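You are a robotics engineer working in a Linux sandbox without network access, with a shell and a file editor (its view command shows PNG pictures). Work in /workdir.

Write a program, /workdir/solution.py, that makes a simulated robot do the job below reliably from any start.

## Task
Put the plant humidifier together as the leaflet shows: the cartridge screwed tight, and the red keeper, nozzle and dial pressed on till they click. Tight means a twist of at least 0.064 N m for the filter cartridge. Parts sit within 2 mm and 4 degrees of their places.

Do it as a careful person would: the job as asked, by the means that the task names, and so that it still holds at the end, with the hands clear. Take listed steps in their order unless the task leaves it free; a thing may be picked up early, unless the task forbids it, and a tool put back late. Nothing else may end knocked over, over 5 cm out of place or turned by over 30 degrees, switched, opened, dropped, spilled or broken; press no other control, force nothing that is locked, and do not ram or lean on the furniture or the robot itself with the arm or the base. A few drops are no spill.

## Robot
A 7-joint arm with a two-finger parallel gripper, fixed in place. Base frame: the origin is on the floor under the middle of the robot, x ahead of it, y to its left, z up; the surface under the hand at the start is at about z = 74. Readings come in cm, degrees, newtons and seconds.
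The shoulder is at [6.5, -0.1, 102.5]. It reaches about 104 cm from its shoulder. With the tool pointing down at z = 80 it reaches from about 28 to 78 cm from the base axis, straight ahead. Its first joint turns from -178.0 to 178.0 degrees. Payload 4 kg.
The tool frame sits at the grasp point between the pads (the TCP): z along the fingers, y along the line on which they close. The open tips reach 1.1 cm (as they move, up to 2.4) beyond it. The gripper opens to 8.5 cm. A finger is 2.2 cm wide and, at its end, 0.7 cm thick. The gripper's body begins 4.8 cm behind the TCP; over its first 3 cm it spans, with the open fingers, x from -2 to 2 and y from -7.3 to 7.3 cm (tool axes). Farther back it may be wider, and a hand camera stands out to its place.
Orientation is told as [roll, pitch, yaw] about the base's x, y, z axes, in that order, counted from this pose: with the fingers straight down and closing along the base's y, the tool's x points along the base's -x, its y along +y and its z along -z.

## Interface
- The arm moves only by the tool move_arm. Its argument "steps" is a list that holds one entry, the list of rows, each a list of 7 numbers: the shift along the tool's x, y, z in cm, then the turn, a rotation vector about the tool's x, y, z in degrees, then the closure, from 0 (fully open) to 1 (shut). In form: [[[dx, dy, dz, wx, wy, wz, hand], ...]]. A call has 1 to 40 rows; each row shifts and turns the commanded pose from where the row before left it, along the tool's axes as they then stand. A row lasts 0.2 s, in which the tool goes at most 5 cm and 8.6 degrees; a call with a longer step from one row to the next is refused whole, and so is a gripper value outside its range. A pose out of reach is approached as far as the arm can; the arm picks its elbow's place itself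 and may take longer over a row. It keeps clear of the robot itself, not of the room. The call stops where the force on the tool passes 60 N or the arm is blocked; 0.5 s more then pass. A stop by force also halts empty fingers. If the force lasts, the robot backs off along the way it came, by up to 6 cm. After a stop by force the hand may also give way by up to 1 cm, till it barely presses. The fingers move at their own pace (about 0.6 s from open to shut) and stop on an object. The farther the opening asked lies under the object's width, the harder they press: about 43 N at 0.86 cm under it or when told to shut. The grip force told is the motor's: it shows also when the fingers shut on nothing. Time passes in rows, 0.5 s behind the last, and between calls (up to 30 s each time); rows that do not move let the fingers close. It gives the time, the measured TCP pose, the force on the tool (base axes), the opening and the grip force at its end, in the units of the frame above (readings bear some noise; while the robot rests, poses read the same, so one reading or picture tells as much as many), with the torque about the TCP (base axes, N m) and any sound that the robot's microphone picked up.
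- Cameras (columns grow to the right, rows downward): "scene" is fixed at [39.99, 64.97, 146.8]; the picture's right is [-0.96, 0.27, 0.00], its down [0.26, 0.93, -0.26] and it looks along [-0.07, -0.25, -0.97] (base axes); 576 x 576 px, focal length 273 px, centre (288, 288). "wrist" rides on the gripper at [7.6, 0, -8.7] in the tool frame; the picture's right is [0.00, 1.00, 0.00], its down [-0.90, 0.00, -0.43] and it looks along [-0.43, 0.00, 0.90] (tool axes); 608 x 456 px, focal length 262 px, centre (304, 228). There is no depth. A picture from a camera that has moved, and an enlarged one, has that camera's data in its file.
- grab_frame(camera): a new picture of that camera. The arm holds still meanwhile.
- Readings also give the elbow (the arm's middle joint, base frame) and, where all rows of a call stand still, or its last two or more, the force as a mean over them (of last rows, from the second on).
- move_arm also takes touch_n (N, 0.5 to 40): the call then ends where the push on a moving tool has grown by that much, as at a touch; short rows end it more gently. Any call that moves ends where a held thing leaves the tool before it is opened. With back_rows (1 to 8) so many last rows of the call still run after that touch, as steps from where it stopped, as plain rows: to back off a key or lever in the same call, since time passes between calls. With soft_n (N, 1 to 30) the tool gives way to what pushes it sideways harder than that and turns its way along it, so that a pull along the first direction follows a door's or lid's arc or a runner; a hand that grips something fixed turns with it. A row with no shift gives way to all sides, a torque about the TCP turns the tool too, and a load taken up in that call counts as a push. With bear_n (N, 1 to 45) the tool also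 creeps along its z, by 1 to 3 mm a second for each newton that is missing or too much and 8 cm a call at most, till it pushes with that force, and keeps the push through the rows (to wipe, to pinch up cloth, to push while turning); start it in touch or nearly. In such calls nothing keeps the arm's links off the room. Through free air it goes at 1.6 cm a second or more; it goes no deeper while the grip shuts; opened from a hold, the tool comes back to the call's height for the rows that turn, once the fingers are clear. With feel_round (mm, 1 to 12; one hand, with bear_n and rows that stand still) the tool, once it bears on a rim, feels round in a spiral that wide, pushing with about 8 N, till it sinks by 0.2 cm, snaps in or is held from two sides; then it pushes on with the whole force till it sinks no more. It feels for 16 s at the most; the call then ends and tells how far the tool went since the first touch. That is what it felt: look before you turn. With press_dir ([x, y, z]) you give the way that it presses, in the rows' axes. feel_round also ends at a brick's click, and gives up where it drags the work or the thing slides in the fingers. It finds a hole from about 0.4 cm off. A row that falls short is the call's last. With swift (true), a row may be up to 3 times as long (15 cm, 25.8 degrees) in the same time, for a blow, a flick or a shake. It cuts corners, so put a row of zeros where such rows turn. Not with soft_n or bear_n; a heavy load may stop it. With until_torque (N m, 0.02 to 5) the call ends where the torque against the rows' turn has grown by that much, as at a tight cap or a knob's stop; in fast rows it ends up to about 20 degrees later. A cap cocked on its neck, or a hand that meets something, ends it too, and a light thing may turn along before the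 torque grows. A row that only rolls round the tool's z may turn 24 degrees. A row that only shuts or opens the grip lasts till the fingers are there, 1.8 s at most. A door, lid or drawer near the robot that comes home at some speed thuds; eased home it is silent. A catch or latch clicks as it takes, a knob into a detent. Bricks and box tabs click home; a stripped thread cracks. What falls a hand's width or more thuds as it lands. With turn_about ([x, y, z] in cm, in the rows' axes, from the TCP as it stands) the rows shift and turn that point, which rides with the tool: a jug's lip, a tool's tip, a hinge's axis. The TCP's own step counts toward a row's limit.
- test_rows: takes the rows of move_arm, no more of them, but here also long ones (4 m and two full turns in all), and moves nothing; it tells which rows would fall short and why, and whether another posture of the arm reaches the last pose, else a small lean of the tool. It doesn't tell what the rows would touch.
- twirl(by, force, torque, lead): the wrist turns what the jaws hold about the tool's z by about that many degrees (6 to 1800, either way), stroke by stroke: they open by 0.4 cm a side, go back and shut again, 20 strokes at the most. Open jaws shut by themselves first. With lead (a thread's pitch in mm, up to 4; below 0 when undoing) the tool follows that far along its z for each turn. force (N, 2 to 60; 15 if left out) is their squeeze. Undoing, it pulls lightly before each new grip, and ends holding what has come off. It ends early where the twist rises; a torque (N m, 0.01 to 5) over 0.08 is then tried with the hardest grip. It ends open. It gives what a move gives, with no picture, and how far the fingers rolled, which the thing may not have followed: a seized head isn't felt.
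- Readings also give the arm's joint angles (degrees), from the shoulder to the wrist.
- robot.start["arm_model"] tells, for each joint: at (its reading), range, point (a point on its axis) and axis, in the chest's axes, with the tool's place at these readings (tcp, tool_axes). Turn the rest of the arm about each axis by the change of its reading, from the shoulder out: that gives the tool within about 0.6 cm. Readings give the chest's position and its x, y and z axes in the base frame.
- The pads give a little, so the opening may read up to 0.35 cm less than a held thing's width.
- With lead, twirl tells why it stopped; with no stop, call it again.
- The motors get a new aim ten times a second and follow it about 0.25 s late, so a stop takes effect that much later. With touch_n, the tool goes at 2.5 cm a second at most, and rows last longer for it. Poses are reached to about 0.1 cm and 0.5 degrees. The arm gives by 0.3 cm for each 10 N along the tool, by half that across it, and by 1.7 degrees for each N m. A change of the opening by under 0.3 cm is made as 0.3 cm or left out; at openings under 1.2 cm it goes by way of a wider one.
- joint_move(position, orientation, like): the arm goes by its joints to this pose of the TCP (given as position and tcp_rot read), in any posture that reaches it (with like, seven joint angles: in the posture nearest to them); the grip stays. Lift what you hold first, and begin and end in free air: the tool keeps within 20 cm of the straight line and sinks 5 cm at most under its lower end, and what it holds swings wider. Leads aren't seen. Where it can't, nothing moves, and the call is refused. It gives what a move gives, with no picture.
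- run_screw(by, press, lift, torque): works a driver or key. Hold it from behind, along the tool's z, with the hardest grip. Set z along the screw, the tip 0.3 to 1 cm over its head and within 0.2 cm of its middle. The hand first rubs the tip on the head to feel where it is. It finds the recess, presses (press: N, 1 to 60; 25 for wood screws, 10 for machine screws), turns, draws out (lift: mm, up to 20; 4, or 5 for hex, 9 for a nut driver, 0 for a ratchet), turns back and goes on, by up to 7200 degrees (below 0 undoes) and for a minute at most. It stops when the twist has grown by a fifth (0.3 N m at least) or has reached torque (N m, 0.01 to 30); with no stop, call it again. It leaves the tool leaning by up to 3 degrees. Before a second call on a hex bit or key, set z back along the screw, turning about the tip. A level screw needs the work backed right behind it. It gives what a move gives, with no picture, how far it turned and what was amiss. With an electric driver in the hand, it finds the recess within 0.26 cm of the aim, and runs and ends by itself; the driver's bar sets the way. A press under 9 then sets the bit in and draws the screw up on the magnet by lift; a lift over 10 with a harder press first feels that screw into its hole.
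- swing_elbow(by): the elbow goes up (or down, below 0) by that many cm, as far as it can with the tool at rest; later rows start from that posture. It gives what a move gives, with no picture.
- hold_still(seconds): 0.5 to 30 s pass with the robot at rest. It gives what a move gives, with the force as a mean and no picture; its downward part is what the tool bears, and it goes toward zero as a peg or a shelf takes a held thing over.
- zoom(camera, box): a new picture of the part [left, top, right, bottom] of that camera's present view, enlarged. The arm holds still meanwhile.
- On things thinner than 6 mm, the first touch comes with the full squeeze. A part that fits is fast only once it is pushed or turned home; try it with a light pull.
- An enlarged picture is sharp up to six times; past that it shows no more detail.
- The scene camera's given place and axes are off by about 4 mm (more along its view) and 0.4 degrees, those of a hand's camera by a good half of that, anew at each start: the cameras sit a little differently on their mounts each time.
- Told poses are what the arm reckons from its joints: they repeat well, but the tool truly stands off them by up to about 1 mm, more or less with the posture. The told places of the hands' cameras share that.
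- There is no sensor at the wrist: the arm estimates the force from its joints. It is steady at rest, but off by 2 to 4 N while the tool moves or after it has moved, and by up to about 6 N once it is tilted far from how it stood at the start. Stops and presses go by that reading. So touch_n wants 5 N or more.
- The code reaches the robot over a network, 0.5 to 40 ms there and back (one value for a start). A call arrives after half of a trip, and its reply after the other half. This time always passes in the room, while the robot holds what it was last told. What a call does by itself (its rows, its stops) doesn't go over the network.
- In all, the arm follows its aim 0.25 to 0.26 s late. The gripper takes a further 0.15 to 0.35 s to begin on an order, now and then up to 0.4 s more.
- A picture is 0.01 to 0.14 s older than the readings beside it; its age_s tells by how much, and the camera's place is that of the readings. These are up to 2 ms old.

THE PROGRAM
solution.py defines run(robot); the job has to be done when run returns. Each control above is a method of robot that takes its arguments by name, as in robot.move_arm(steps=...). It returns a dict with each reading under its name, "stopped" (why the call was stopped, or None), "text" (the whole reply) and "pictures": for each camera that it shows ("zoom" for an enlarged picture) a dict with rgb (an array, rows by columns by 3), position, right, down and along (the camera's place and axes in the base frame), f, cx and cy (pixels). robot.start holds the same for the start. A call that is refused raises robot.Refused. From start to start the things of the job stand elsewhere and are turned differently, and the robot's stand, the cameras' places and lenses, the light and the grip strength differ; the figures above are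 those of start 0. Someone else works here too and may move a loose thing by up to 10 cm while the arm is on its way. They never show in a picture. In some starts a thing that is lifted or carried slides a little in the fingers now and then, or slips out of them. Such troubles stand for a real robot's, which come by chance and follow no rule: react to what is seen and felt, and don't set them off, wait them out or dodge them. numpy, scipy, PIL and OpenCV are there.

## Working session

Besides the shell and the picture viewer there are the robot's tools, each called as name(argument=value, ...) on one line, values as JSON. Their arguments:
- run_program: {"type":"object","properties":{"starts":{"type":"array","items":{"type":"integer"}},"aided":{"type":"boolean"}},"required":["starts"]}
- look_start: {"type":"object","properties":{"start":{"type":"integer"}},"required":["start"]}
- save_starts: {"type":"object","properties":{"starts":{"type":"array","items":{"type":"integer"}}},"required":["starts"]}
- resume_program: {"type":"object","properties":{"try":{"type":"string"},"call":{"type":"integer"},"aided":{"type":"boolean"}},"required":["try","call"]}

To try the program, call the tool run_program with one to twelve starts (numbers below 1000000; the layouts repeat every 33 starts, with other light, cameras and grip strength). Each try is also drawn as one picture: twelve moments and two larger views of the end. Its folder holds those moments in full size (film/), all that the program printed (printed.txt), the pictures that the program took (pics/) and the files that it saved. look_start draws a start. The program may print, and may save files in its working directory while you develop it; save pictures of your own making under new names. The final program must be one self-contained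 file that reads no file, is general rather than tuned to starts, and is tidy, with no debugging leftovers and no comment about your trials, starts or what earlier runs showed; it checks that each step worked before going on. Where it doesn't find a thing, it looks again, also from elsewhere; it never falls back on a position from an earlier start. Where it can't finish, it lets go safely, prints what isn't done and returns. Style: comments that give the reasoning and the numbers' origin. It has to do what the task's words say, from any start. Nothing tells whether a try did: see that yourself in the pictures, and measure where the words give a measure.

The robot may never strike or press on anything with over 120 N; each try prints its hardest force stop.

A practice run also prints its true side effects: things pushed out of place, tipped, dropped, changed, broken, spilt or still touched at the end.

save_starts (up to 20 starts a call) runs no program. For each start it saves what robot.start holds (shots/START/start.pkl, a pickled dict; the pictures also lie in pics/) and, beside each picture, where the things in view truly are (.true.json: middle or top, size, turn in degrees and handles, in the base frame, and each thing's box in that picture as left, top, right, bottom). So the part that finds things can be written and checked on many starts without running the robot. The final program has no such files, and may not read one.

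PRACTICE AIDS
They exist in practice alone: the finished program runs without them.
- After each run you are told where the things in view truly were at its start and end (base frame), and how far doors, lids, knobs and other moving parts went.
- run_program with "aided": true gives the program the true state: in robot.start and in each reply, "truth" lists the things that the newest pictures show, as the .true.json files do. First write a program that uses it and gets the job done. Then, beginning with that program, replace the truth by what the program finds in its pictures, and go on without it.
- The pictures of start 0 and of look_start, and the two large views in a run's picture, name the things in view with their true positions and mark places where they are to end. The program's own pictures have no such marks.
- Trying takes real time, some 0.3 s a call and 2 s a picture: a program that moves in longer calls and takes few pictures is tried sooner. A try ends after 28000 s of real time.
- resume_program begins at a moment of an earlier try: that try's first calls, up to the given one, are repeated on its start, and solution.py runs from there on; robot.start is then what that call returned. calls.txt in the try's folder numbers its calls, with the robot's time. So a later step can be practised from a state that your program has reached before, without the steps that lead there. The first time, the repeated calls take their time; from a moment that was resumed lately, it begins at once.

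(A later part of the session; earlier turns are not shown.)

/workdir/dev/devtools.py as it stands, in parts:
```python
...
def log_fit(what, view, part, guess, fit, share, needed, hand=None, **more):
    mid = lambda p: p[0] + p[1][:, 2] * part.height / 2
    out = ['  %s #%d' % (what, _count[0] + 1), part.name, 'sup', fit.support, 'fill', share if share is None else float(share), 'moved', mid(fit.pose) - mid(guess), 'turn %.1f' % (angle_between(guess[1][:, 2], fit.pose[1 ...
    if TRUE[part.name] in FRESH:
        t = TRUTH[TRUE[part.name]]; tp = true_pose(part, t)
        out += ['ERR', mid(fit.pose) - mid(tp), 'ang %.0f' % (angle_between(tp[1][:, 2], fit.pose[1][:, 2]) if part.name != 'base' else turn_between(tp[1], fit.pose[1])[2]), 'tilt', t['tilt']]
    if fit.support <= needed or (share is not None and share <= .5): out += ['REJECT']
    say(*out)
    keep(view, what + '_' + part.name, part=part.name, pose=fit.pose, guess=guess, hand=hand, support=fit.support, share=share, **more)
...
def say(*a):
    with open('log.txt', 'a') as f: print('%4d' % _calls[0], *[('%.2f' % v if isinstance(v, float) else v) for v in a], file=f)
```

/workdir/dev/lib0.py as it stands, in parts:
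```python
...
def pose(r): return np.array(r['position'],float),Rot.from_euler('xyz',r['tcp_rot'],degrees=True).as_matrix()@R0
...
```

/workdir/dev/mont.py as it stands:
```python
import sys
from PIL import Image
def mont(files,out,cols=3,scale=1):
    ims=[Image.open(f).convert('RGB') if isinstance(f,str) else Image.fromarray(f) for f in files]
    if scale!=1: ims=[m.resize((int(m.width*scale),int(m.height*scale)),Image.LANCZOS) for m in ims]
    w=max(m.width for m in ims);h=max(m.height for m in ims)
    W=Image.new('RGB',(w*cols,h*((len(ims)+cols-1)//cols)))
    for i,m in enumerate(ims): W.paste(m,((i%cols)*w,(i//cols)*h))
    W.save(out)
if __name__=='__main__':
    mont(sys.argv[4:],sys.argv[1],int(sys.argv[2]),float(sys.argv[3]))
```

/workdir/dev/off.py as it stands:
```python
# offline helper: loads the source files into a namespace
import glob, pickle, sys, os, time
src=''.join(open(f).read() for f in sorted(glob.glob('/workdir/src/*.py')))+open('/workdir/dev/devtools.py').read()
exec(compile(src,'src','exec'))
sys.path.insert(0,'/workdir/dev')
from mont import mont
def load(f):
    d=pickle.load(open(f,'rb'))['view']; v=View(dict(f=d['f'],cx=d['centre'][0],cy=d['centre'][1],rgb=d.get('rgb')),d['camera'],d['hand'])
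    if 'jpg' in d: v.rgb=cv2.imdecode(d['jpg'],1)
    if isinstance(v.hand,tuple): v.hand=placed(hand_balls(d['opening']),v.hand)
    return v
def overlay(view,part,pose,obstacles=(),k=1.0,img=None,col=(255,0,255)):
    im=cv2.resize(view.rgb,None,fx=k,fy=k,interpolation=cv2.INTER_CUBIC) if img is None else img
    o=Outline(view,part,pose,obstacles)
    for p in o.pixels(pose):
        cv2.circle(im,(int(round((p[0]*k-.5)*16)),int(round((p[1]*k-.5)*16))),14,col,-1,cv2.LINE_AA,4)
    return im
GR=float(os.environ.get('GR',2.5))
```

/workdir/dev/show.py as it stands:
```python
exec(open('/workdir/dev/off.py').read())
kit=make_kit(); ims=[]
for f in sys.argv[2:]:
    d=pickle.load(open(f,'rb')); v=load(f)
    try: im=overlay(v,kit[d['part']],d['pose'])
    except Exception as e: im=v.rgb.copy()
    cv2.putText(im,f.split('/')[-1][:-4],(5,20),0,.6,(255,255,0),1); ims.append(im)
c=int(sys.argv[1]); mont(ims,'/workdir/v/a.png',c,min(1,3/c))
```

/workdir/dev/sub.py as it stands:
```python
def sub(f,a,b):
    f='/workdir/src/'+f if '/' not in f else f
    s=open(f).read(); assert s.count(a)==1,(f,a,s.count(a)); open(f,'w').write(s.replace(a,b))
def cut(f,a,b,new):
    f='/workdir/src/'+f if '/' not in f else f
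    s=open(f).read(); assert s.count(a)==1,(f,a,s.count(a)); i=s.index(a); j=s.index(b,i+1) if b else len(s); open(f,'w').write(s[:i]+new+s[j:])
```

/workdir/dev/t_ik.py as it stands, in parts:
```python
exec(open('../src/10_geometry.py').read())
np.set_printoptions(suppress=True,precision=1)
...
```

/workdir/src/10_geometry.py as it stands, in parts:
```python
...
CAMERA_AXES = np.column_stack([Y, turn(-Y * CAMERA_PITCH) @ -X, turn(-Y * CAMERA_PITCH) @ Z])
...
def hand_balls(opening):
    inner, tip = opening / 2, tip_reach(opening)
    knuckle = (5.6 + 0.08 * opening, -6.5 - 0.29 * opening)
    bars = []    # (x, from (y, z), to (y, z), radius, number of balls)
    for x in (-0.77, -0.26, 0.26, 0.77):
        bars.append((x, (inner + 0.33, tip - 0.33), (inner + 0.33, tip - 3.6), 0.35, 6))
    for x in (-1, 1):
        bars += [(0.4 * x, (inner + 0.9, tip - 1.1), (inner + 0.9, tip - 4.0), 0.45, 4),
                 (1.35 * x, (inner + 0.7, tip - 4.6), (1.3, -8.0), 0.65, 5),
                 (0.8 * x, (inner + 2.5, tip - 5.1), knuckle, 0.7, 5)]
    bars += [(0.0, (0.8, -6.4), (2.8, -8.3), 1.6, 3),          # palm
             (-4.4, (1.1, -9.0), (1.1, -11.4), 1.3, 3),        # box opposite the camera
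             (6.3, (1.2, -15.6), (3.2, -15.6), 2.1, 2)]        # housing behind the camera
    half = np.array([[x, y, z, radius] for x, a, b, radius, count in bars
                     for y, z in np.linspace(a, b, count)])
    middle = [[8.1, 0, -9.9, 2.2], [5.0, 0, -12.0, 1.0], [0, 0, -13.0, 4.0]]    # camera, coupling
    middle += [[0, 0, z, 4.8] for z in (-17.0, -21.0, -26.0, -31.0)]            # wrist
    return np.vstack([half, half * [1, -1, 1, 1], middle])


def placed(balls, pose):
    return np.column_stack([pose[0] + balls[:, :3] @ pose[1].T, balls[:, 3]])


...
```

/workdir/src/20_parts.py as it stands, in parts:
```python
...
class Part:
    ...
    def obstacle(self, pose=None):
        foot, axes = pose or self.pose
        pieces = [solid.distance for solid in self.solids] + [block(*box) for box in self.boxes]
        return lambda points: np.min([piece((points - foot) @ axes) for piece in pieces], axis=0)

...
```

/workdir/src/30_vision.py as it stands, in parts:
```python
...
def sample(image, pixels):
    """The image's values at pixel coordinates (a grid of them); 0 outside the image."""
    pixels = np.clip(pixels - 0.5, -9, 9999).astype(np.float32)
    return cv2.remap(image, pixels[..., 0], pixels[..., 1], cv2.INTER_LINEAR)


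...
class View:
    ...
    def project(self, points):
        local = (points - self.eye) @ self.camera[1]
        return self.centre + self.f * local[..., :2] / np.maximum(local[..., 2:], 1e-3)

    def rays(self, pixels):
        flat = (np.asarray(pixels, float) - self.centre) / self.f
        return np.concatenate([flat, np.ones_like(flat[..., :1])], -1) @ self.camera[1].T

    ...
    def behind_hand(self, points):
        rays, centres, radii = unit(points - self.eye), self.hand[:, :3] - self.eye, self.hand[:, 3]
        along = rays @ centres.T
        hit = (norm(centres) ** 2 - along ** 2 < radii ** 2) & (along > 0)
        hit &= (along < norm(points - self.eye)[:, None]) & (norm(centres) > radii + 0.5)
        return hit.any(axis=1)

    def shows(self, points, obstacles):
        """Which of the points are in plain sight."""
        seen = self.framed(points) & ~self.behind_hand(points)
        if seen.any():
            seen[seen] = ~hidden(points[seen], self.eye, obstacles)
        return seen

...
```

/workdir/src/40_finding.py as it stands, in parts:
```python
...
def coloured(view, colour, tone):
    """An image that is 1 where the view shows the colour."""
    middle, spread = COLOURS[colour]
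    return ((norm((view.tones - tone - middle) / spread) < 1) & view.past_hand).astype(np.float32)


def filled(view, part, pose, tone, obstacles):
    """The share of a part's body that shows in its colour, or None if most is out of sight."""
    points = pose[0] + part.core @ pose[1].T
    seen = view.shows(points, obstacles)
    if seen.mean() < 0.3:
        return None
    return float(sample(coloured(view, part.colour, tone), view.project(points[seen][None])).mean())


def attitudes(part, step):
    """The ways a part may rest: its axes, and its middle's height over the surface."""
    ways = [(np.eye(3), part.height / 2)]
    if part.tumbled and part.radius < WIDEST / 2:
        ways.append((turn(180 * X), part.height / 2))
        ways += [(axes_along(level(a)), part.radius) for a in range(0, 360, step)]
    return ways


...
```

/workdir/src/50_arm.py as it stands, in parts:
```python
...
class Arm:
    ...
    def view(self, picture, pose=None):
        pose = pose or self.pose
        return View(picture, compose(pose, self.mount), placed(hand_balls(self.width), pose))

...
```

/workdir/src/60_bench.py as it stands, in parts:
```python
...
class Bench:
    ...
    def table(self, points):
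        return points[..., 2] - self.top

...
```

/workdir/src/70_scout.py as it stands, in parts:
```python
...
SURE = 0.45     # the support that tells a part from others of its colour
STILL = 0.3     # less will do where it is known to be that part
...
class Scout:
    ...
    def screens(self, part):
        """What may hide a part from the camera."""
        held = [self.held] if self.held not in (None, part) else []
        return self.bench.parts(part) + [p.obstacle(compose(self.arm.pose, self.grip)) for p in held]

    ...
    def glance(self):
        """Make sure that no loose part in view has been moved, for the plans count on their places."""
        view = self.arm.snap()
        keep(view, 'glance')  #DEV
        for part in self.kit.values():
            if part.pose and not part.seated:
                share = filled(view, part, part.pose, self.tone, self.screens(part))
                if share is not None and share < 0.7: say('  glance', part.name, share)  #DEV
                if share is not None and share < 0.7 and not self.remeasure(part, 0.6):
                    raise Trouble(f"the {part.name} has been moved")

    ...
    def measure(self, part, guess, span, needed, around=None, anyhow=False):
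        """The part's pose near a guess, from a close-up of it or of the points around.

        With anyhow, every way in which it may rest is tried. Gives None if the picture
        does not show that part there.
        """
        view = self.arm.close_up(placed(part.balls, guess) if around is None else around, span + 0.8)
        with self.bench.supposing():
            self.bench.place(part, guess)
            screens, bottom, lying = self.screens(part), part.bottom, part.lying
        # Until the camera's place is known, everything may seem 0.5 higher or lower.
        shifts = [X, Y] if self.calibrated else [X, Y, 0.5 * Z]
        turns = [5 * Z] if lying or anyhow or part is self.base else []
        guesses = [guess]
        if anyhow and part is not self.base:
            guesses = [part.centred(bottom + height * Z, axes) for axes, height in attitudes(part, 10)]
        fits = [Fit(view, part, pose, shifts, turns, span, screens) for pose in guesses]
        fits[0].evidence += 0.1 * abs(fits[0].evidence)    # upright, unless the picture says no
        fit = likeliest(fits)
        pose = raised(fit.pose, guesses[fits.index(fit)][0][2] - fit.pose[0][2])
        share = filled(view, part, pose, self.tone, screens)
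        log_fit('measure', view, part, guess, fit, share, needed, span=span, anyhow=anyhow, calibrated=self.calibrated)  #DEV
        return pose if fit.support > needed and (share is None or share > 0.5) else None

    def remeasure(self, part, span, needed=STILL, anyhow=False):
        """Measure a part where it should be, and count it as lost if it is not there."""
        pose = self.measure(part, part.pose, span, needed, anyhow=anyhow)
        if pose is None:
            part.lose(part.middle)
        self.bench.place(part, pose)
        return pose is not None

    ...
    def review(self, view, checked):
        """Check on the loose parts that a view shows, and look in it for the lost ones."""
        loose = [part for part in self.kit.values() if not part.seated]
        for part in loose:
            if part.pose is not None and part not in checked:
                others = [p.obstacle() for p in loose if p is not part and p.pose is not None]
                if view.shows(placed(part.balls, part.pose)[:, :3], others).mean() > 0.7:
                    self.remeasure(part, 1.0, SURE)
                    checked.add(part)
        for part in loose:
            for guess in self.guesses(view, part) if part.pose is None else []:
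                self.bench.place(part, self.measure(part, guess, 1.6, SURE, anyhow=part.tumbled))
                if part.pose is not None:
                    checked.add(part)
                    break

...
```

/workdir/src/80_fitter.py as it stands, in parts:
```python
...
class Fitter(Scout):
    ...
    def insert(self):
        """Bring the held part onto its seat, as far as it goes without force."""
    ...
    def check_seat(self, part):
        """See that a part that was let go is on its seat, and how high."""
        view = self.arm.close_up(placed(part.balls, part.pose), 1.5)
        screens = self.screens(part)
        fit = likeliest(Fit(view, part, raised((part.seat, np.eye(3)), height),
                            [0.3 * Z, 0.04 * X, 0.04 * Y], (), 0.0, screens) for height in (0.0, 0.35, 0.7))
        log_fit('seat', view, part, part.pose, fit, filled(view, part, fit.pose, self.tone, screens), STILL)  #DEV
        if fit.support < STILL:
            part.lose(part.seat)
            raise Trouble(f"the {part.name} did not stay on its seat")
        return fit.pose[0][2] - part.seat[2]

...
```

run_program(starts=[0,1,2], aided=true)

```text
start 0: the program ran to its end; ended at 247 s after 230 calls; force stops 0; side effects: none; picture: runs/016_start0/film.png
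truly, at the start (base frame, cm): humidifier base middle [35.5, 51.0, 77.0], turned -48.0 degrees; float ring middle [21.0, 43.7, 74.7], turned -84.0 degrees; humidifier tank middle [28.3, 64.7, 79.0], turned 41.0 degrees; mist pipe middle [64.3, 35.1, 81.5], turned 152.0 degrees; tank lid middle [45.0, 34.4, 75.4], turned 16.0 degrees; float keeper middle [21.9, 57.1, 74.7], turned 119.0 degrees; filter cartridge middle [40.3, 23.3, 75.3], turned 123.0 degrees; mist nozzle middle [53.3, 47.1, 75.3], turned -151.0 degrees; mist dial middle [69.9, 48.2, 74.9], turned -4.0 degrees; heat sink middle [6.4, 65.5, 75.5], turned 135.0 degrees; thumb knob middle [18.9, 69.5, 75.3], turned 135.0 degrees; heat sink middle [12.0, 71.1, 75.5], turned 135.0 degrees; light module middle [-1.8, 64.9, 74.9], turned 135.0 degrees; lamp shade middle [17.3, 76.7, 76.2], turned 135.0 degrees; thumb knob middle [24.2, 74.8, 75.3], turned 135.0 degrees
truly, at the end (base frame, cm): humidifier base middle [35.5, 51.0, 77.0], turned -48.0 degrees; float ring middle [21.0, 43.7, 74.7], turned -84.0 degrees; humidifier tank middle [28.3, 64.7, 79.0], turned 41.0 degrees; mist pipe middle [64.3, 35.1, 81.5], turned 152.0 degrees; tank lid middle [45.0, 34.4, 75.4], turned 16.0 degrees; float keeper middle [21.9, 57.1, 74.7], turned 119.0 degrees; filter cartridge middle [40.3, 23.3, 75.3], turned 123.0 degrees; mist nozzle middle [53.3, 47.1, 75.3], turned -151.0 degrees; mist dial middle [69.9, 48.2, 74.9], turned -4.0 degrees
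At the float ring: the cartridge has been moved.
At the float ring: the cartridge has been moved.
At the float ring: the cartridge has been moved.
At the float ring: the cartridge has been moved.
At the float ring: the cartridge has been moved.
At the float ring: the cartridge has been moved.
At the float ring: the cartridge has been moved.
At the float ring: the cartridge has been moved.
Not done: float ring, keeper, cartridge, tank, pipe, lid, nozzle, dial.

start 1: the program ran to its end; ended at 290 s after 213 calls; force stops 0; side effects: none; picture: runs/016_start1/film.png
truly, at the start (base frame, cm): humidifier base middle [54.2, 38.2, 77.0], turned 134.0 degrees; float ring middle [37.1, 37.4, 74.7], turned 131.0 degrees; humidifier tank middle [41.9, 45.9, 79.0], turned 146.0 degrees; mist pipe middle [75.5, 35.0, 81.5], turned 138.0 degrees; tank lid middle [59.0, 18.2, 75.4], turned -127.0 degrees; float keeper middle [43.3, 58.5, 74.7], turned 51.0 degrees; filter cartridge middle [35.2, 27.2, 75.3], turned -109.0 degrees; mist nozzle middle [62.4, 32.3, 75.3], turned 160.0 degrees; mist dial middle [51.4, 23.4, 74.9], turned 137.0 degrees; heat sink middle [13.5, 58.5, 75.5], turned 135.0 degrees; thumb knob middle [26.0, 62.4, 75.3], turned 135.0 degrees; heat sink middle [19.0, 64.0, 75.5], turned 135.0 degrees; light module middle [5.2, 57.8, 74.9], turned 135.0 degrees; thumb knob middle [31.3, 67.7, 75.3], turned 135.0 degrees; lamp shade middle [24.3, 69.6, 76.2], turned 135.0 degrees
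truly, at the end (base frame, cm): humidifier base middle [54.2, 38.2, 77.0], turned 134.0 degrees; float ring middle [37.1, 37.4, 74.7], turned 131.0 degrees; humidifier tank middle [41.9, 45.9, 79.0], turned 146.0 degrees; mist pipe middle [75.5, 35.0, 81.5], turned 138.0 degrees; tank lid middle [59.0, 18.2, 75.4], turned -127.0 degrees; float keeper middle [43.3, 58.5, 74.7], turned 51.0 degrees; filter cartridge middle [35.2, 27.2, 75.3], turned -109.0 degrees; mist nozzle middle [62.4, 32.3, 75.3], turned 160.0 degrees; mist dial middle [51.4, 23.4, 74.9], turned 137.0 degrees
At the float ring: the float ring has been moved.
At the float ring: the float ring has been moved.
At the float ring: the float ring has been moved.
At the float ring: the float ring has been moved.
At the float ring: the float ring has been moved.
At the float ring: the float ring has been moved.
At the float ring: the float ring has been moved.
At the float ring: the float ring has been moved.
Not done: float ring, keeper, cartridge, tank, pipe, lid, nozzle, dial.

start 2: the program ran to its end; ended at 310 s after 232 calls; force stops 0; side effects: none; picture: runs/016_start2/film.png
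truly, at the start (base frame, cm): humidifier base middle [43.1, 50.1, 77.0], turned -45.0 degrees; float ring middle [38.9, 36.6, 74.7], turned -81.0 degrees; humidifier tank middle [36.2, 63.3, 79.0], turned -128.0 degrees; mist pipe middle [63.4, 41.1, 81.5], turned 116.0 degrees; tank lid middle [46.9, 30.2, 75.4], turned -131.0 degrees; float keeper middle [39.3, 24.2, 74.7], turned -5.0 degrees; filter cartridge middle [33.7, 42.6, 75.3], turned -49.0 degrees; mist nozzle middle [27.2, 56.6, 75.3], turned -104.0 degrees; mist dial middle [17.9, 41.1, 74.9], turned -93.0 degrees; white name label middle [67.9, 14.8, 78.7], turned -45.0 degrees; purple name label middle [72.1, 19.1, 78.7], turned -45.0 degrees; label holder middle [70.0, 17.0, 75.5], turned -45.0 degrees; purple corm cup middle [72.7, 7.2, 77.6], turned -125.0 degrees; white corm cup middle [79.1, 13.6, 77.6], turned 175.0 degrees
truly, at the end (base frame, cm): humidifier base middle [43.1, 50.1, 77.0], turned -45.0 degrees; float ring middle [38.9, 36.6, 74.7], turned -81.0 degrees; humidifier tank middle [36.2, 63.3, 79.0], turned -128.0 degrees; mist pipe middle [63.4, 41.1, 81.5], turned 116.0 degrees; tank lid middle [56.4, 30.4, 75.4], turned -131.0 degrees; filter cartridge middle [33.7, 42.6, 75.3], turned -49.0 degrees; mist nozzle middle [27.2, 56.6, 75.3], turned -104.0 degrees; mist dial middle [17.9, 41.1, 74.9], turned -93.0 degrees; white name label middle [67.9, 14.8, 78.7], turned -45.0 degrees
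At the float ring: the lid has been moved.
At the float ring: the keeper has been moved.
At the float ring: the keeper has been moved.
At the float ring: the keeper has been moved.
At the float ring: the keeper has been moved.
At the float ring: the keeper has been moved.
At the float ring: the keeper has been moved.
At the float ring: the keeper has been moved.
Not done: float ring, keeper, cartridge, tank, pipe, lid, nozzle, dial.
```

```bash
cd /workdir; for s in 0 1 2; do grep -B3 -m2 TROUBLE runs/016_start$s/log.txt | cut -c1-170; done; grep -B8 -A3 "TRUTH moved" runs/016_start2/log.txt | cut -c1-150; python3 dev/show.py 3 $(for s in 0 1 2; do ls runs/016_start$s/*glance* | tail -1; done) $(for s in 0 1 2; do f=$(ls runs/016_start$s/k* | grep -A1 glance | tail -1); echo $f; done)
```

```text
  35   cal #22 base sup 0.73 fill None moved [-0.02  0.04  0.17] turn -0.5 ERR [-0.14  0.26  0.17] ang -0 tilt 0
  38   glance cartridge 0.10
  39   measure #24 cartridge sup 0.58 fill 0.34 moved [-0.07 -0.24 -0.06] turn 0.4 ERR [-0.11  0.07 -0.07] ang 0 tilt 90 REJECT
  39 TROUBLE the cartridge has been moved
--
  62   cal #37 base sup 0.73 fill None moved [-0.03  0.03  0.18] turn -0.3 ERR [-0.14  0.23  0.18] ang -0 tilt 0
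  65   glance cartridge 0.13
  66   measure #39 cartridge sup 0.54 fill 0.37 moved [-0.04 -0.19 -0.05] turn 0.5 ERR [-0.13  0.09 -0.06] ang 0 tilt 90 REJECT
  66 TROUBLE the cartridge has been moved
  54 move base 0.17 tilt 0.00 Berth(spot=array([51.8 , 33.93, 73.92]), heading=np.float64(96.53580197296417), quarters=0)
  62   glance float ring 0.00
  63   measure #30 float ring sup 0.30 fill 0.07 moved [-0.12  0.1   0.  ] turn 0.0 ERR [-0.11  0.   -0.08] ang 0 tilt 0 REJECT
  63 TROUBLE the float ring has been moved
--
  82   measure #43 base sup 0.75 fill 0.72 moved [-0.02  0.04  0.  ] turn 0.6 ERR [-0.03 -0.08 -0.08] ang 1 tilt 0
  82   glance float ring 0.04
  83   measure #44 float ring sup 0.31 fill 0.11 moved [-0.14  0.07  0.  ] turn 0.0 ERR [-0.13 -0.01 -0.08] ang 0 tilt 0 REJECT
  83 TROUBLE the float ring has been moved
  59   TRUTH moved tank lid [46.9, 30.2, 75.4] [56.4, 30.4, 75.4] last seen at call 56
  59   glance lid 0.16
  60   measure #31 lid sup 0.02 fill 0.06 moved [ 0.56 -0.02  0.  ] turn 0.0 ERR [-8.92 -0.32 -0.01] ang 0 tilt 0 REJECT
  60 TROUBLE the lid has been moved
--
  69 move float ring 0.44 tilt 0.00 None
  75   glance keeper 0.00
  76   measure #41 keeper sup 0.17 fill 0.00 moved [ 0.22 -0.02  0.  ] turn 0.0 REJECT
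  76 TROUBLE the keeper has been moved
  46   measure #23 cartridge sup 0.81 fill 0.99 moved [0.12 0.04 0.  ] turn 0.3 ERR [ 0.03 -0.07 -0.02] ang 0 tilt 90
  47   measure #24 tank sup 0.79 fill 0.82 moved [ 0.13 -0.03  0.  ] turn 0.0 ERR [ 0.08  0.01 -0.01] ang 0 tilt 0
  48   measure #25 pipe sup 0.88 fill 0.94 moved [0.13 0.01 0.  ] turn 0.0 ERR [ 0.14 -0.13 -0.01] ang 0 tilt 0
  49   measure #26 lid sup 0.85 fill 0.92 moved [0.11 0.04 0.  ] turn 0.0 ERR [ 0.02 -0.1  -0.01] ang 0 tilt 0
  50   measure #27 nozzle sup 0.74 fill 1.00 moved [0.13 0.09 0.  ] turn 0.0 ERR [ 0.07 -0.01  0.04] ang 0 tilt 0
  50 move float ring 0.49 tilt -5.00 None
  55   glance dial 0.57
  56   measure #29 dial sup 0.68 fill 0.95 moved [-0.15  0.02  0.  ] turn 0.0 ERR [-0.08 -0.03 -0.01] ang 0 tilt 0
  59   TRUTH moved tank lid [46.9, 30.2, 75.4] [56.4, 30.4, 75.4] last seen at call 56
  59   glance lid 0.16
  60   measure #31 lid sup 0.02 fill 0.06 moved [ 0.56 -0.02  0.  ] turn 0.0 ERR [-8.92 -0.32 -0.01] ang 0 tilt 0 REJECT
  60 TROUBLE the lid has been moved
```

View /workdir/v/a.png

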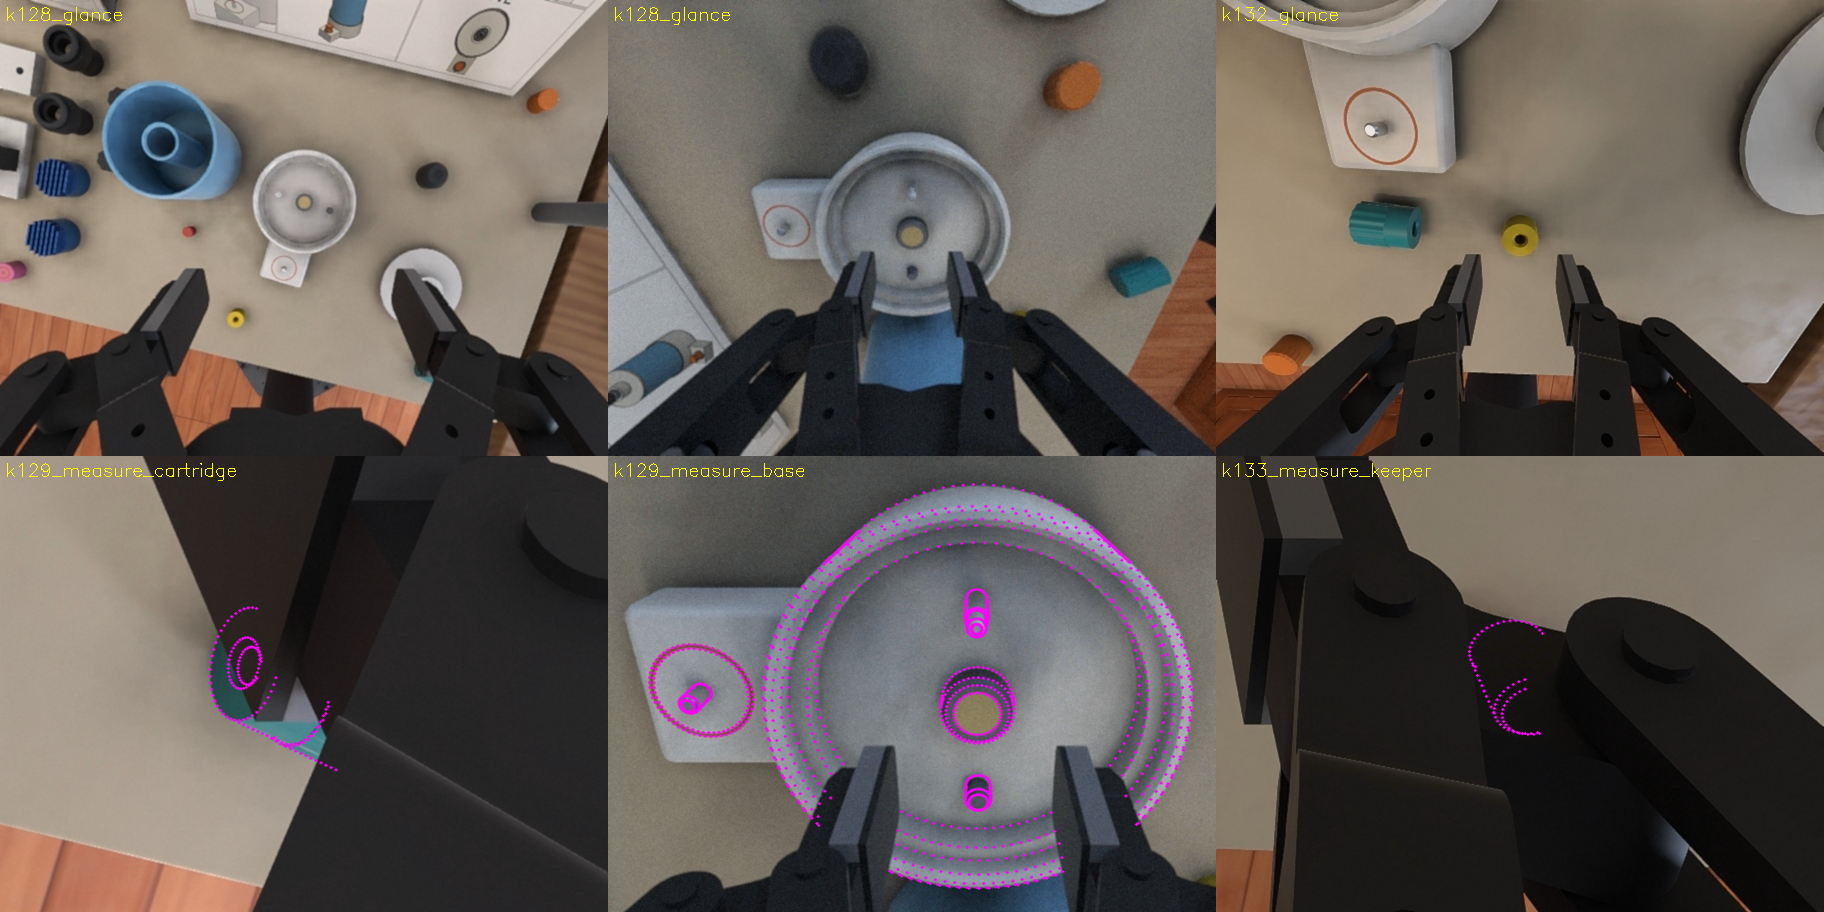

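```bash
cd /workdir && cat > dev/t_hand.py <<'EOF'
exec(open('/workdir/dev/off.py').read())
ims=[]
for f,w in [('runs/016_start0/k128_glance.pkl',8.5),('runs/016_start2/k132_glance.pkl',3.8),('runs/015_start1/k030_survey.pkl',2.9)]:
    v=load(f); 
    # hand pose from the camera pose, through the stored balls
    n=len(v.hand); old=np.array(v.hand)
    R=v.camera[1]@CAMERA_AXES.T; p=old[-1,:3]+31*R[:,2]
    v.hand=placed(hand_balls(w),(p,R))
    g=np.stack(np.meshgrid(np.arange(608)+.5,np.arange(456)+.5),-1).reshape(-1,2)
    m=np.concatenate([v.behind_hand(v.eye+50*v.rays(c)) for c in np.array_split(g,20)]).reshape(456,608)
    im=np.clip(v.rgb.astype(float)**.6*9.2,0,255); im[m]=im[m]*[1,.55,.55]; ims.append(im.astype(np.uint8)[200:])
mont(ims,'v/a.png',2,1.5)
EOF
python3 dev/t_hand.py
```

```text
(no output)
```

View /workdir/v/a.png

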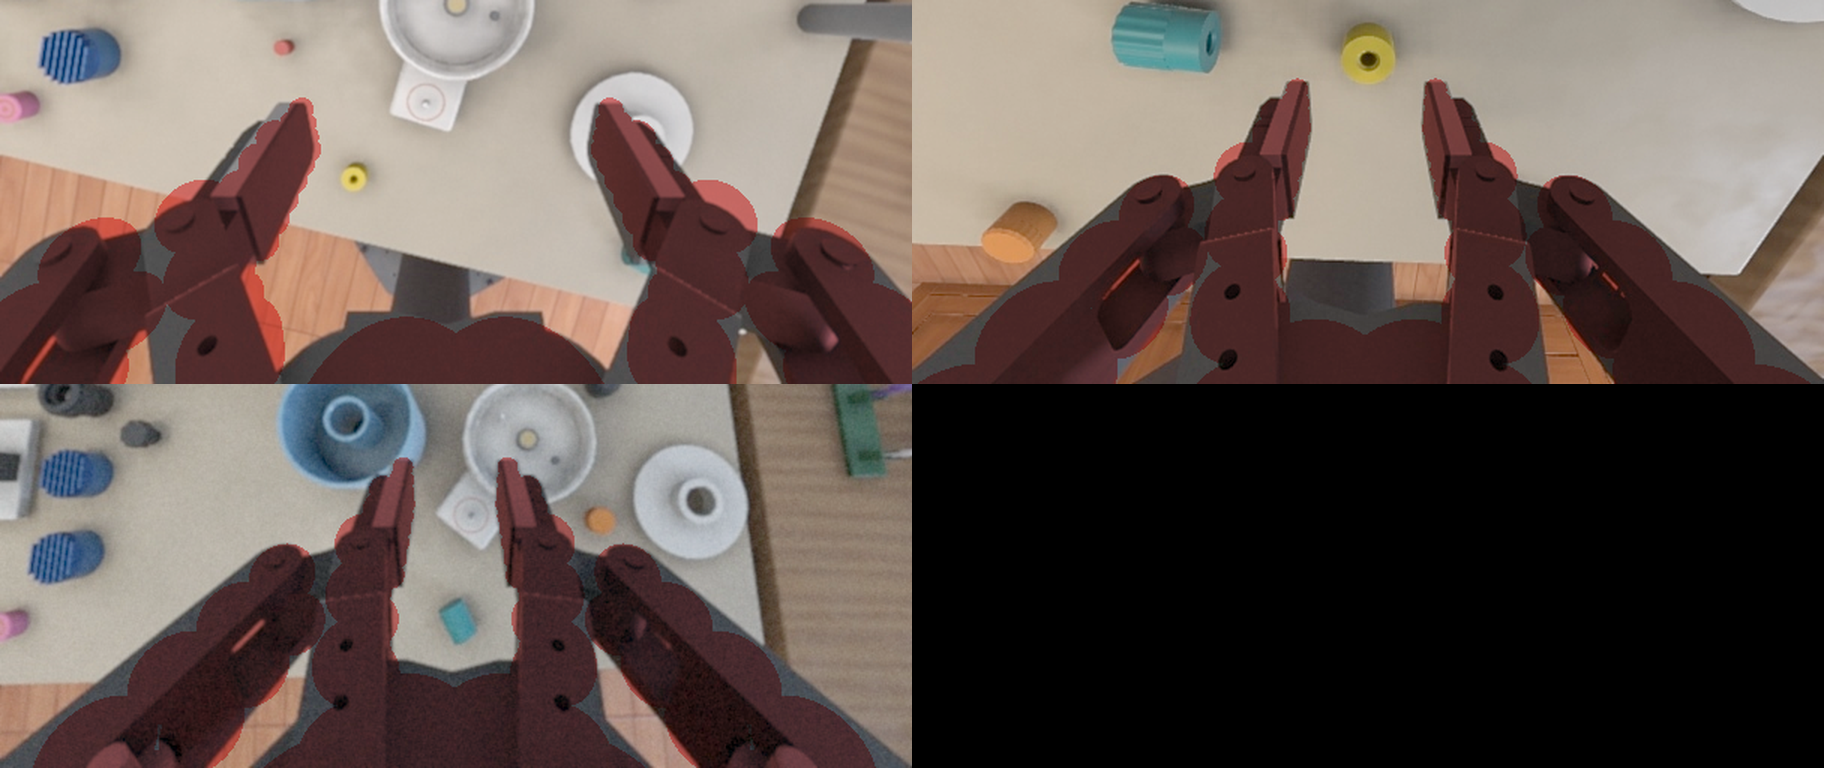

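```bash
cd /workdir && python3 - <<'EOF'
import sys; sys.path.insert(0,'/workdir/dev')
from sub import *
sub('10_geometry.py','''                 (0.8 * x, (inner + 2.5, tip - 5.1), knuckle, 0.7, 5)]
''','''                 (0.8 * x, (inner + 2.5, tip - 5.1), knuckle, 0.8, 6)]
    bars += [(0.0, (inner + 1.3, tip - 4.7), (inner + 2.0, tip - 5.0), 0.75, 2)]
''')
sub('10_geometry.py','(0.0, (0.8, -6.4), (2.8, -8.3), 1.6, 3),          # palm','(0.0, (0.8, -6.4), (2.8, -8.3), 1.75, 3),         # palm')
cut('40_finding.py','def filled(','def attitudes(','''def showing(view, part, pose, tone, obstacles):
    """The shares of a part's body at which the view shows its colour, and bare table."""
    points = pose[0] + part.core @ pose[1].T
    seen, pixels = view.shows(points, obstacles), view.project(points[None])
    return [float(np.mean(seen * sample(coloured(view, colour, tone), pixels)))
            for colour in (part.colour, "table")]


''')
sub('70_scout.py','''                share = filled(view, part, part.pose, self.tone, self.screens(part))
                if share is not None and share < 0.7: say('  glance', part.name, share)  #DEV
                if share is not None and share < 0.7 and not self.remeasure(part, 0.6):
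''','''                bare = showing(view, part, part.pose, self.tone, self.screens(part))[1]
                if bare > 0.2: say('  glance', part.name, bare)  #DEV
                if bare > 0.2 and not self.remeasure(part, 0.6):
''')
sub('70_scout.py','''        share = filled(view, part, pose, self.tone, screens)
        log_fit('measure', view, part, guess, fit, share, needed,''','''        own, bare = showing(view, part, pose, self.tone, screens)
        log_fit('measure', view, part, guess, fit, (own, bare), needed,''')
sub('70_scout.py','''fit.support > needed and (share is None or share > 0.5) else''','''fit.support > needed and bare <= 0.5 * own + 0.05 else''')
sub('70_scout.py','''                others = [p.obstacle() for p in loose if p is not part and p.pose is not None]
                if view.shows(placed(part.balls, part.pose)[:, :3], others).mean() > 0.7:
                    self.remeasure(part, 1.0, SURE)
''','''                others = [p.obstacle() for p in loose if p is not part and p.pose is not None]
                in_sight = view.shows(placed(part.balls, part.pose)[:, :3], others).mean() > 0.8
                if in_sight or showing(view, part, part.pose, self.tone, others)[1] > 0.2:
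                    self.remeasure(part, 1.0, SURE if in_sight else STILL)
''')
sub('80_fitter.py','filled(view, part, fit.pose, self.tone, screens), STILL)','showing(view, part, fit.pose, self.tone, screens), STILL)')
s=open('/workdir/dev/devtools.py').read()
s=s.replace("share if share is None else float(share)","share and '%.2f/%.2f' % tuple(share)").replace("share is not None and share <= .5","share is not None and share[1] > .5 * share[0] + .05")
open('/workdir/dev/devtools.py','w').write(s)
EOF
dev/build.sh
```

```text
(no output)
```

run_program(starts=[0,1,2], aided=true)

```text
start 0: the program ran to its end; ended at 256 s after 203 calls; force stops 0; side effects: none; picture: runs/017_start0/film.png
truly, at the start (base frame, cm): humidifier base middle [35.5, 51.0, 77.0], turned -48.0 degrees; float ring middle [21.0, 43.7, 74.7], turned -84.0 degrees; humidifier tank middle [28.3, 64.7, 79.0], turned 41.0 degrees; mist pipe middle [64.3, 35.1, 81.5], turned 152.0 degrees; tank lid middle [45.0, 34.4, 75.4], turned 16.0 degrees; float keeper middle [21.9, 57.1, 74.7], turned 119.0 degrees; filter cartridge middle [40.3, 23.3, 75.3], turned 123.0 degrees; mist nozzle middle [53.3, 47.1, 75.3], turned -151.0 degrees; mist dial middle [69.9, 48.2, 74.9], turned -4.0 degrees; heat sink middle [6.4, 65.5, 75.5], turned 135.0 degrees; thumb knob middle [18.9, 69.5, 75.3], turned 135.0 degrees; heat sink middle [12.0, 71.1, 75.5], turned 135.0 degrees; light module middle [-1.8, 64.9, 74.9], turned 135.0 degrees; lamp shade middle [17.3, 76.7, 76.2], turned 135.0 degrees; thumb knob middle [24.2, 74.8, 75.3], turned 135.0 degrees
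truly, at the end (base frame, cm): humidifier base middle [35.5, 51.0, 77.0], turned -48.0 degrees; float ring middle [35.0, 55.0, 78.1], turned -14.0 degrees; humidifier tank middle [28.3, 64.7, 79.0], turned 41.0 degrees; mist pipe middle [64.3, 35.1, 81.5], turned 152.0 degrees; tank lid middle [45.0, 34.4, 75.4], turned 16.0 degrees; float keeper middle [35.1, 55.0, 79.9], turned 92.0 degrees; filter cartridge middle [43.9, 21.4, 75.6], turned -106.0 degrees; mist nozzle middle [53.3, 47.1, 75.3], turned -151.0 degrees; mist dial middle [69.9, 48.2, 74.9], turned -4.0 degrees; white name label middle [67.9, 14.8, 78.7], turned -45.0 degrees; label holder middle [70.0, 17.0, 75.5], turned -45.0 degrees; purple name label middle [72.1, 19.1, 78.7], turned -45.0 degrees; purple corm cup middle [72.7, 7.2, 77.6], turned -125.0 degrees; white corm cup middle [79.1, 13.6, 77.6], turned 175.0 degrees; white corm cup middle [78.5, 1.4, 77.6], turned 135.0 degrees; purple corm cup middle [85.4, 19.9, 77.6], turned -45.0 degrees
At the cartridge: move_arm was refused: row 4 steps farther than a row can; nothing moved.
At the cartridge: move_arm was refused: row 4 steps farther than a row can; nothing moved.
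At the cartridge: move_arm was refused: row 4 steps farther than a row can; nothing moved.
At the cartridge: move_arm was refused: row 4 steps farther than a row can; nothing moved.
At the cartridge: move_arm was refused: row 4 steps farther than a row can; nothing moved.
At the cartridge: move_arm was refused: row 4 steps farther than a row can; nothing moved.
At the cartridge: move_arm was refused: row 4 steps farther than a row can; nothing moved.
At the cartridge: move_arm was refused: row 4 steps farther than a row can; nothing moved.
Not done: cartridge, tank, pipe, lid, nozzle, dial.

start 1: the program ran to its end; ended at 727 s after 536 calls; force stops 0; side effects: none; picture: runs/017_start1/film.png
truly, at the start (base frame, cm): humidifier base middle [54.2, 38.2, 77.0], turned 134.0 degrees; float ring middle [37.1, 37.4, 74.7], turned 131.0 degrees; humidifier tank middle [41.9, 45.9, 79.0], turned 146.0 degrees; mist pipe middle [75.5, 35.0, 81.5], turned 138.0 degrees; tank lid middle [59.0, 18.2, 75.4], turned -127.0 degrees; float keeper middle [43.3, 58.5, 74.7], turned 51.0 degrees; filter cartridge middle [35.2, 27.2, 75.3], turned -109.0 degrees; mist nozzle middle [62.4, 32.3, 75.3], turned 160.0 degrees; mist dial middle [51.4, 23.4, 74.9], turned 137.0 degrees; heat sink middle [13.5, 58.5, 75.5], turned 135.0 degrees; thumb knob middle [26.0, 62.4, 75.3], turned 135.0 degrees; heat sink middle [19.0, 64.0, 75.5], turned 135.0 degrees; light module middle [5.2, 57.8, 74.9], turned 135.0 degrees; thumb knob middle [31.3, 67.7, 75.3], turned 135.0 degrees; lamp shade middle [24.3, 69.6, 76.2], turned 135.0 degrees
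truly, at the end (base frame, cm): humidifier base middle [49.6, 33.8, 77.0], turned -84.0 degrees; float ring middle [51.6, 37.2, 78.1], turned 135.0 degrees; humidifier tank middle [41.9, 45.9, 79.0], turned 146.0 degrees; mist pipe middle [75.5, 35.0, 81.5], turned 138.0 degrees; tank lid middle [59.0, 18.2, 75.4], turned -127.0 degrees; float keeper middle [51.6, 37.3, 79.9], turned 48.0 degrees; filter cartridge middle [33.1, 36.0, 75.6], turned 160.0 degrees; mist nozzle middle [62.4, 32.3, 75.3], turned 160.0 degrees; mist dial middle [51.4, 23.4, 74.9], turned 137.0 degrees; heat sink middle [13.5, 58.5, 75.5], turned 135.0 degrees; thumb knob middle [26.0, 62.4, 75.3], turned 135.0 degrees; heat sink middle [19.0, 64.0, 75.5], turned 135.0 degrees
At the cartridge: the hand met something on its way.
At the cartridge: the hand met something on its way.
At the cartridge: the hand met something on its way.
At the cartridge: the cartridge slipped out of the fingers.
At the cartridge: the hand met something on its way.
At the cartridge: the hand met something on its way.
At the cartridge: the hand met something on its way.
At the cartridge: the hand met something on its way.
Not done: cartridge, tank, pipe, lid, nozzle, dial.

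start 2: the program ran to its end; ended at 989 s after 644 calls; force stops 0; side effects: none; picture: runs/017_start2/film.png
truly, at the start (base frame, cm): humidifier base middle [43.1, 50.1, 77.0], turned -45.0 degrees; float ring middle [38.9, 36.6, 74.7], turned -81.0 degrees; humidifier tank middle [36.2, 63.3, 79.0], turned -128.0 degrees; mist pipe middle [63.4, 41.1, 81.5], turned 116.0 degrees; tank lid middle [46.9, 30.2, 75.4], turned -131.0 degrees; float keeper middle [39.3, 24.2, 74.7], turned -5.0 degrees; filter cartridge middle [33.7, 42.6, 75.3], turned -49.0 degrees; mist nozzle middle [27.2, 56.6, 75.3], turned -104.0 degrees; mist dial middle [17.9, 41.1, 74.9], turned -93.0 degrees; white name label middle [67.9, 14.8, 78.7], turned -45.0 degrees; purple name label middle [72.1, 19.1, 78.7], turned -45.0 degrees; label holder middle [70.0, 17.0, 75.5], turned -45.0 degrees; purple corm cup middle [72.7, 7.2, 77.6], turned -125.0 degrees; white corm cup middle [79.1, 13.6, 77.6], turned 175.0 degrees
truly, at the end (base frame, cm): humidifier base middle [50.9, 46.2, 77.0], turned -50.0 degrees; humidifier tank middle [52.7, 47.7, 83.4], turned -147.0 degrees; mist pipe middle [52.7, 47.7, 84.9], turned 126.0 degrees; tank lid middle [52.7, 47.7, 89.1], turned -136.0 degrees; mist nozzle middle [52.7, 47.7, 92.8], turned -126.0 degrees; mist dial middle [17.9, 41.1, 74.9], turned -93.0 degrees; thumb knob middle [18.9, 69.5, 75.3], turned 135.0 degrees; heat sink middle [6.4, 65.5, 75.5], turned 135.0 degrees; heat sink middle [12.0, 71.1, 75.5], turned 135.0 degrees; thumb knob middle [24.2, 74.8, 75.3], turned 135.0 degrees; lamp shade middle [17.3, 76.7, 76.2], turned 135.0 degrees
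At the float ring: the base is not where it was.
At the cartridge: the hand met something on its way.
At the cartridge: the hand met something on its way.
At the dial: the hand met something on its way.
At the dial: the hand met something on its way.
At the dial: the hand met something on its way.
At the dial: the hand met something on its way.
At the dial: the hand met something on its way.
At the dial: the hand met something on its way.
At the dial: the hand met something on its way.
At the dial: the hand met something on its way.
Not done: dial.
```

```bash
cd /workdir && cat > dev/lg.sh <<'EOF'
#!/bin/bash
# lg.sh dir : log without routine measures
grep -v "measure #.*sup 0.[5-9].*tilt [0-9]*$\|sup 0.[012].*REJECT\|  cal #" $1/log.txt | sed 's/np.float64//g; s/array//; s/ fill None//; s/  */ /g' | cut -c1-${2:-170}
EOF
chmod +x dev/lg.sh; dev/lg.sh runs/017_start2 250 | grep -v "grip #\|peek\|above" | head -130
```

```text
 29 glance base 0.32
 33 TRUTH moved humidifier base [43.1, 50.1, 77.0] [51.0, 46.3, 77.0] last seen at call 30
 33 TROUBLE the base is not where it was
 60 mount [ 0.01 0.08 0. 0.04 -0.04 -0.01 0.06 -0.01 0.01] resid 0.04
 71 move float ring 0.56 tilt 5.00 None
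 86 took float ring 2.16 29.30 miss [-0.01 0.01 -0.04]
 101 down [-0.01 -0.04 0.84] [-1.7 0.9 0. ] False
 106 seat #45 float ring sup 0.91 fill 0.95/0.00 moved [-0.01 0.01 0.08] turn 0.0 ERR [-0.01 -0.03 0.09] ang 0 tilt 0
 106 DONE float ring 141.90
 115 move keeper 0.28 tilt 0.00 None
 130 took keeper 1.41 31.30 miss [-0.01 0.05 -0. ]
 149 down [0.04 0.02 0.64] [-1.6 0.9 -0.8] True
 151 press 10.00 8.08 0.13 [1.5 1.1 4.2] False
 153 press 10.00 8.06 0.11 [ 0.8 0.4 10.1] False
 154 < 203.70 [50.37, 50.27, 81.98] [0.1, 0.6, -131.4] F [2.1, 3.3, 13.4] M [-0.51, -0.08, 0.09] w 1.41 31.00 ['heard: snap']
 155 press 14.50 7.98 0.03 [ 0.2 1. 12.3] True
 162 seat #59 keeper sup 0.87 fill 1.00/0.00 moved [-0.04 0.04 0.06] turn 0.0 ERR [-0.04 -0.01 0.06] ang 0 tilt 0
 162 DONE keeper 213.40
 175 move cartridge 0.54 tilt -25.00 Berth(spot=([34.36, 42.39, 74. ]), heading=(86.22014171344046), quarters=0)
 187 took cartridge 2.60 27.70 miss [ 0. 0.04 -0.02]
 198 set down cartridge [ 0.04 -0.01 -0.04] drop 0.00 load 1.30
 209 move cartridge 0.35 tilt 0.00 None
 224 took cartridge 2.55 26.60 miss [-0.02 -0.02 0.02]
 230 go None [-11.38 -2.05 1.45] [83.4, 81.2, 104.7, 74.4, 94.5, -106.2, -175.2]
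 230 TROUBLE the hand met something on its way
 242 set down cartridge [ 0.03 -0.04 -0. ] drop 0.00 load 0.20
 255 move cartridge 0.36 tilt 0.00 None
 272 took cartridge 2.55 29.40 miss [-0.03 -0.02 -0.05]
 278 go None [-11.39 -2.14 1.46] [83.1, 82.7, 107.0, 74.4, 92.5, -108.2, -175.1]
 278 TROUBLE the hand met something on its way
 290 set down cartridge [0.06 0.06 0.03] drop 0.00 load 1.90
 305 move cartridge 0.36 tilt 0.00 None
 322 took cartridge 2.55 26.50 miss [0.04 0.02 0. ]
 337 down [ 0.04 -0.01 0.38] [-0.5 -0.7 0.8] True
 338 > twirl {'by': 360, 'force': 20, 'torque': 0.078, 'lead': 1.5}
 338 < 502.50 [55.07, 45.85, 82.29] [-0.9, -1.2, -47.2] F [1.92, 2.43, 0.19] M [-0.23, 0.31, -0.1] w 3.85 0.00 ['fingers rolled: 360.0', 'strokes: 3']
 339 > twirl {'by': 360, 'force': 20, 'torque': 0.078, 'lead': 1.5}
 339 < 535.20 [55.0, 45.71, 82.29] [-0.8, -0.8, -47.1] F [1.24, 1.07, -0.14] M [-0.41, 0.18, -0.02] w 3.85 0.10 ['fingers rolled: 360.0', 'strokes: 3']
 340 > twirl {'by': 360, 'force': 20, 'torque': 0.078, 'lead': 1.5}
 340 < 576.30 [54.95, 45.41, 82.54] [-1.3, 0.6, 20.4] F [1.41, 2.42, -0.26] M [-0.39, 0.28, -0.12] w 3.85 0.00 ['fingers rolled: 325.0', 'strokes: 5', 'stopped: the twist at the wrist rose to the torque asked for']
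 341 > twirl {'by': 30, 'force': 30, 'torque': 0.11, 'lead': 1.5}
 341 < 588.20 [54.95, 45.38, 82.56] [-1.4, 0.6, 11.5] F [1.56, 1.87, 0.0] M [-0.28, 0.32, -0.11] w 3.85 0.10 ['fingers rolled: 2.0', 'strokes: 2', 'stopped: the twist at the wrist rose to the torque asked for']
 355 seat #106 cartridge sup 0.40 fill 0.90/0.00 moved [-0.01 -0.01 -0.17] turn 0.0 ERR [ 0.35 0.18 -0.16] ang 0 tilt 0
 355 DONE cartridge 602.60
 364 move tank 0.10 tilt 10.00 None
 381 took tank 3.43 28.40 miss [-0.02 -0.02 0.04]
 408 down [0.09 0.05 0.06] [-1.2 0.5 4.7] False
 415 seat #118 tank sup 0.87 fill 0.69/0.00 moved [-0.02 0.03 0.05] turn 0.0 ERR [ 0.07 -0.05 0.05] ang 0 tilt 0
 415 DONE tank 679.80
 423 move pipe 0.35 tilt 15.00 None
 440 took pipe 2.73 26.50 miss [0.01 0.03 0.1 ]
 470 down [0.04 0.03 0.12] [-2.5 -0.4 4.5] False
 477 seat #129 pipe sup 0.90 fill 0.10/0.00 moved [-0.04 -0.05 0.13] turn 0.0 ERR [0.05 0.04 0.14] ang 0 tilt 0
 477 DONE pipe 763.20
 484 move lid 0.28 tilt 10.00 None
 503 took lid 4.20 28.80 miss [-0.06 0. -0.05]
 526 down [0.03 0.11 0.07] [0.5 0.6 4. ] False
 533 seat #139 lid sup 0.86 fill 0.75/0.00 moved [0.03 0.08 0.04] turn 0.0 ERR [ 0.05 -0. 0.04] ang 0 tilt 0
 533 DONE lid 839.50
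 539 measure #141 base sup 0.48 fill 0.25/0.14 moved [0.18 0.05 0. ] turn 0.2 ERR [0.26 0.02 0. ] ang 9 tilt 0
 540 move nozzle 0.32 tilt 10.00 None
 557 took nozzle 3.37 29.10 miss [-0.02 -0. 0.05]
 582 down [ 0.02 -0.02 0.84] [-0.2 0.7 1.7] True
 584 press 10.00 21.02 0.71 [-0.5 -0.5 9.5] False
 586 press 13.50 20.97 0.66 [ 0.2 0.4 12.8] False
 588 press 18.00 20.82 0.51 [ 0.9 -0.2 16. ] False
 589 < 917.40 [52.51, 47.51, 94.28] [0.0, 12.2, -134.2] F [0.4, 3.3, 17.1] M [-0.45, -0.11, -0.07] w 3.37 29.20 ['heard: snap']
 590 press 22.50 20.28 -0.03 [-0.4 1.3 14.9] True
 597 seat #149 nozzle sup 0.71 fill 1.00/0.00 moved [-0.02 -0.01 0.11] turn 0.0 ERR [0.04 0.04 0.17] ang 0 tilt 0
 597 DONE nozzle 927.30
 603 move dial 0.71 tilt -20.00 None
 612 go None [ 0. -0.06 17.63] [109.7, 62.6, 96.9, 75.2, 130.7, -116.7, -130.8]
 612 TROUBLE the hand met something on its way
 616 go None [-4.21 -0.35 -0.06] [98.1, 15.4, 44.0, 99.9, 163.7, -51.3, -164.9]
 616 TROUBLE the hand met something on its way
 620 go None [-4.2 -0.35 0.06] [98.1, 15.3, 44.1, 99.7, 163.7, -51.5, -165.0]
 620 TROUBLE the hand met something on its way
 624 go None [-4.2 -0.35 0.06] [98.1, 15.3, 44.1, 99.7, 163.7, -51.5, -165.0]
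 624 TROUBLE the hand met something on its way
 628 go None [-4.2 -0.35 0.06] [98.1, 15.3, 44.1, 99.7, 163.7, -51.5, -165.0]
 628 TROUBLE the hand met something on its way
 632 go None [-4.2 -0.35 0.06] [98.1, 15.3, 44.1, 99.7, 163.7, -51.5, -165.0]
 632 TROUBLE the hand met something on its way
 636 go None [-4.2 -0.35 0.06] [98.1, 15.3, 44.1, 99.7, 163.7, -51.5, -165.0]
 636 TROUBLE the hand met something on its way
 640 go None [-4.2 -0.35 0.06] [98.1, 15.3, 44.1, 99.7, 163.7, -51.5, -165.0]
 640 TROUBLE the hand met something on its way
 644 go None [4.3 8.69 0.06] [98.1, 15.3, 44.1, 99.7, 163.7, -51.5, -165.0]
 645 END t 988.70 cpu 49
```

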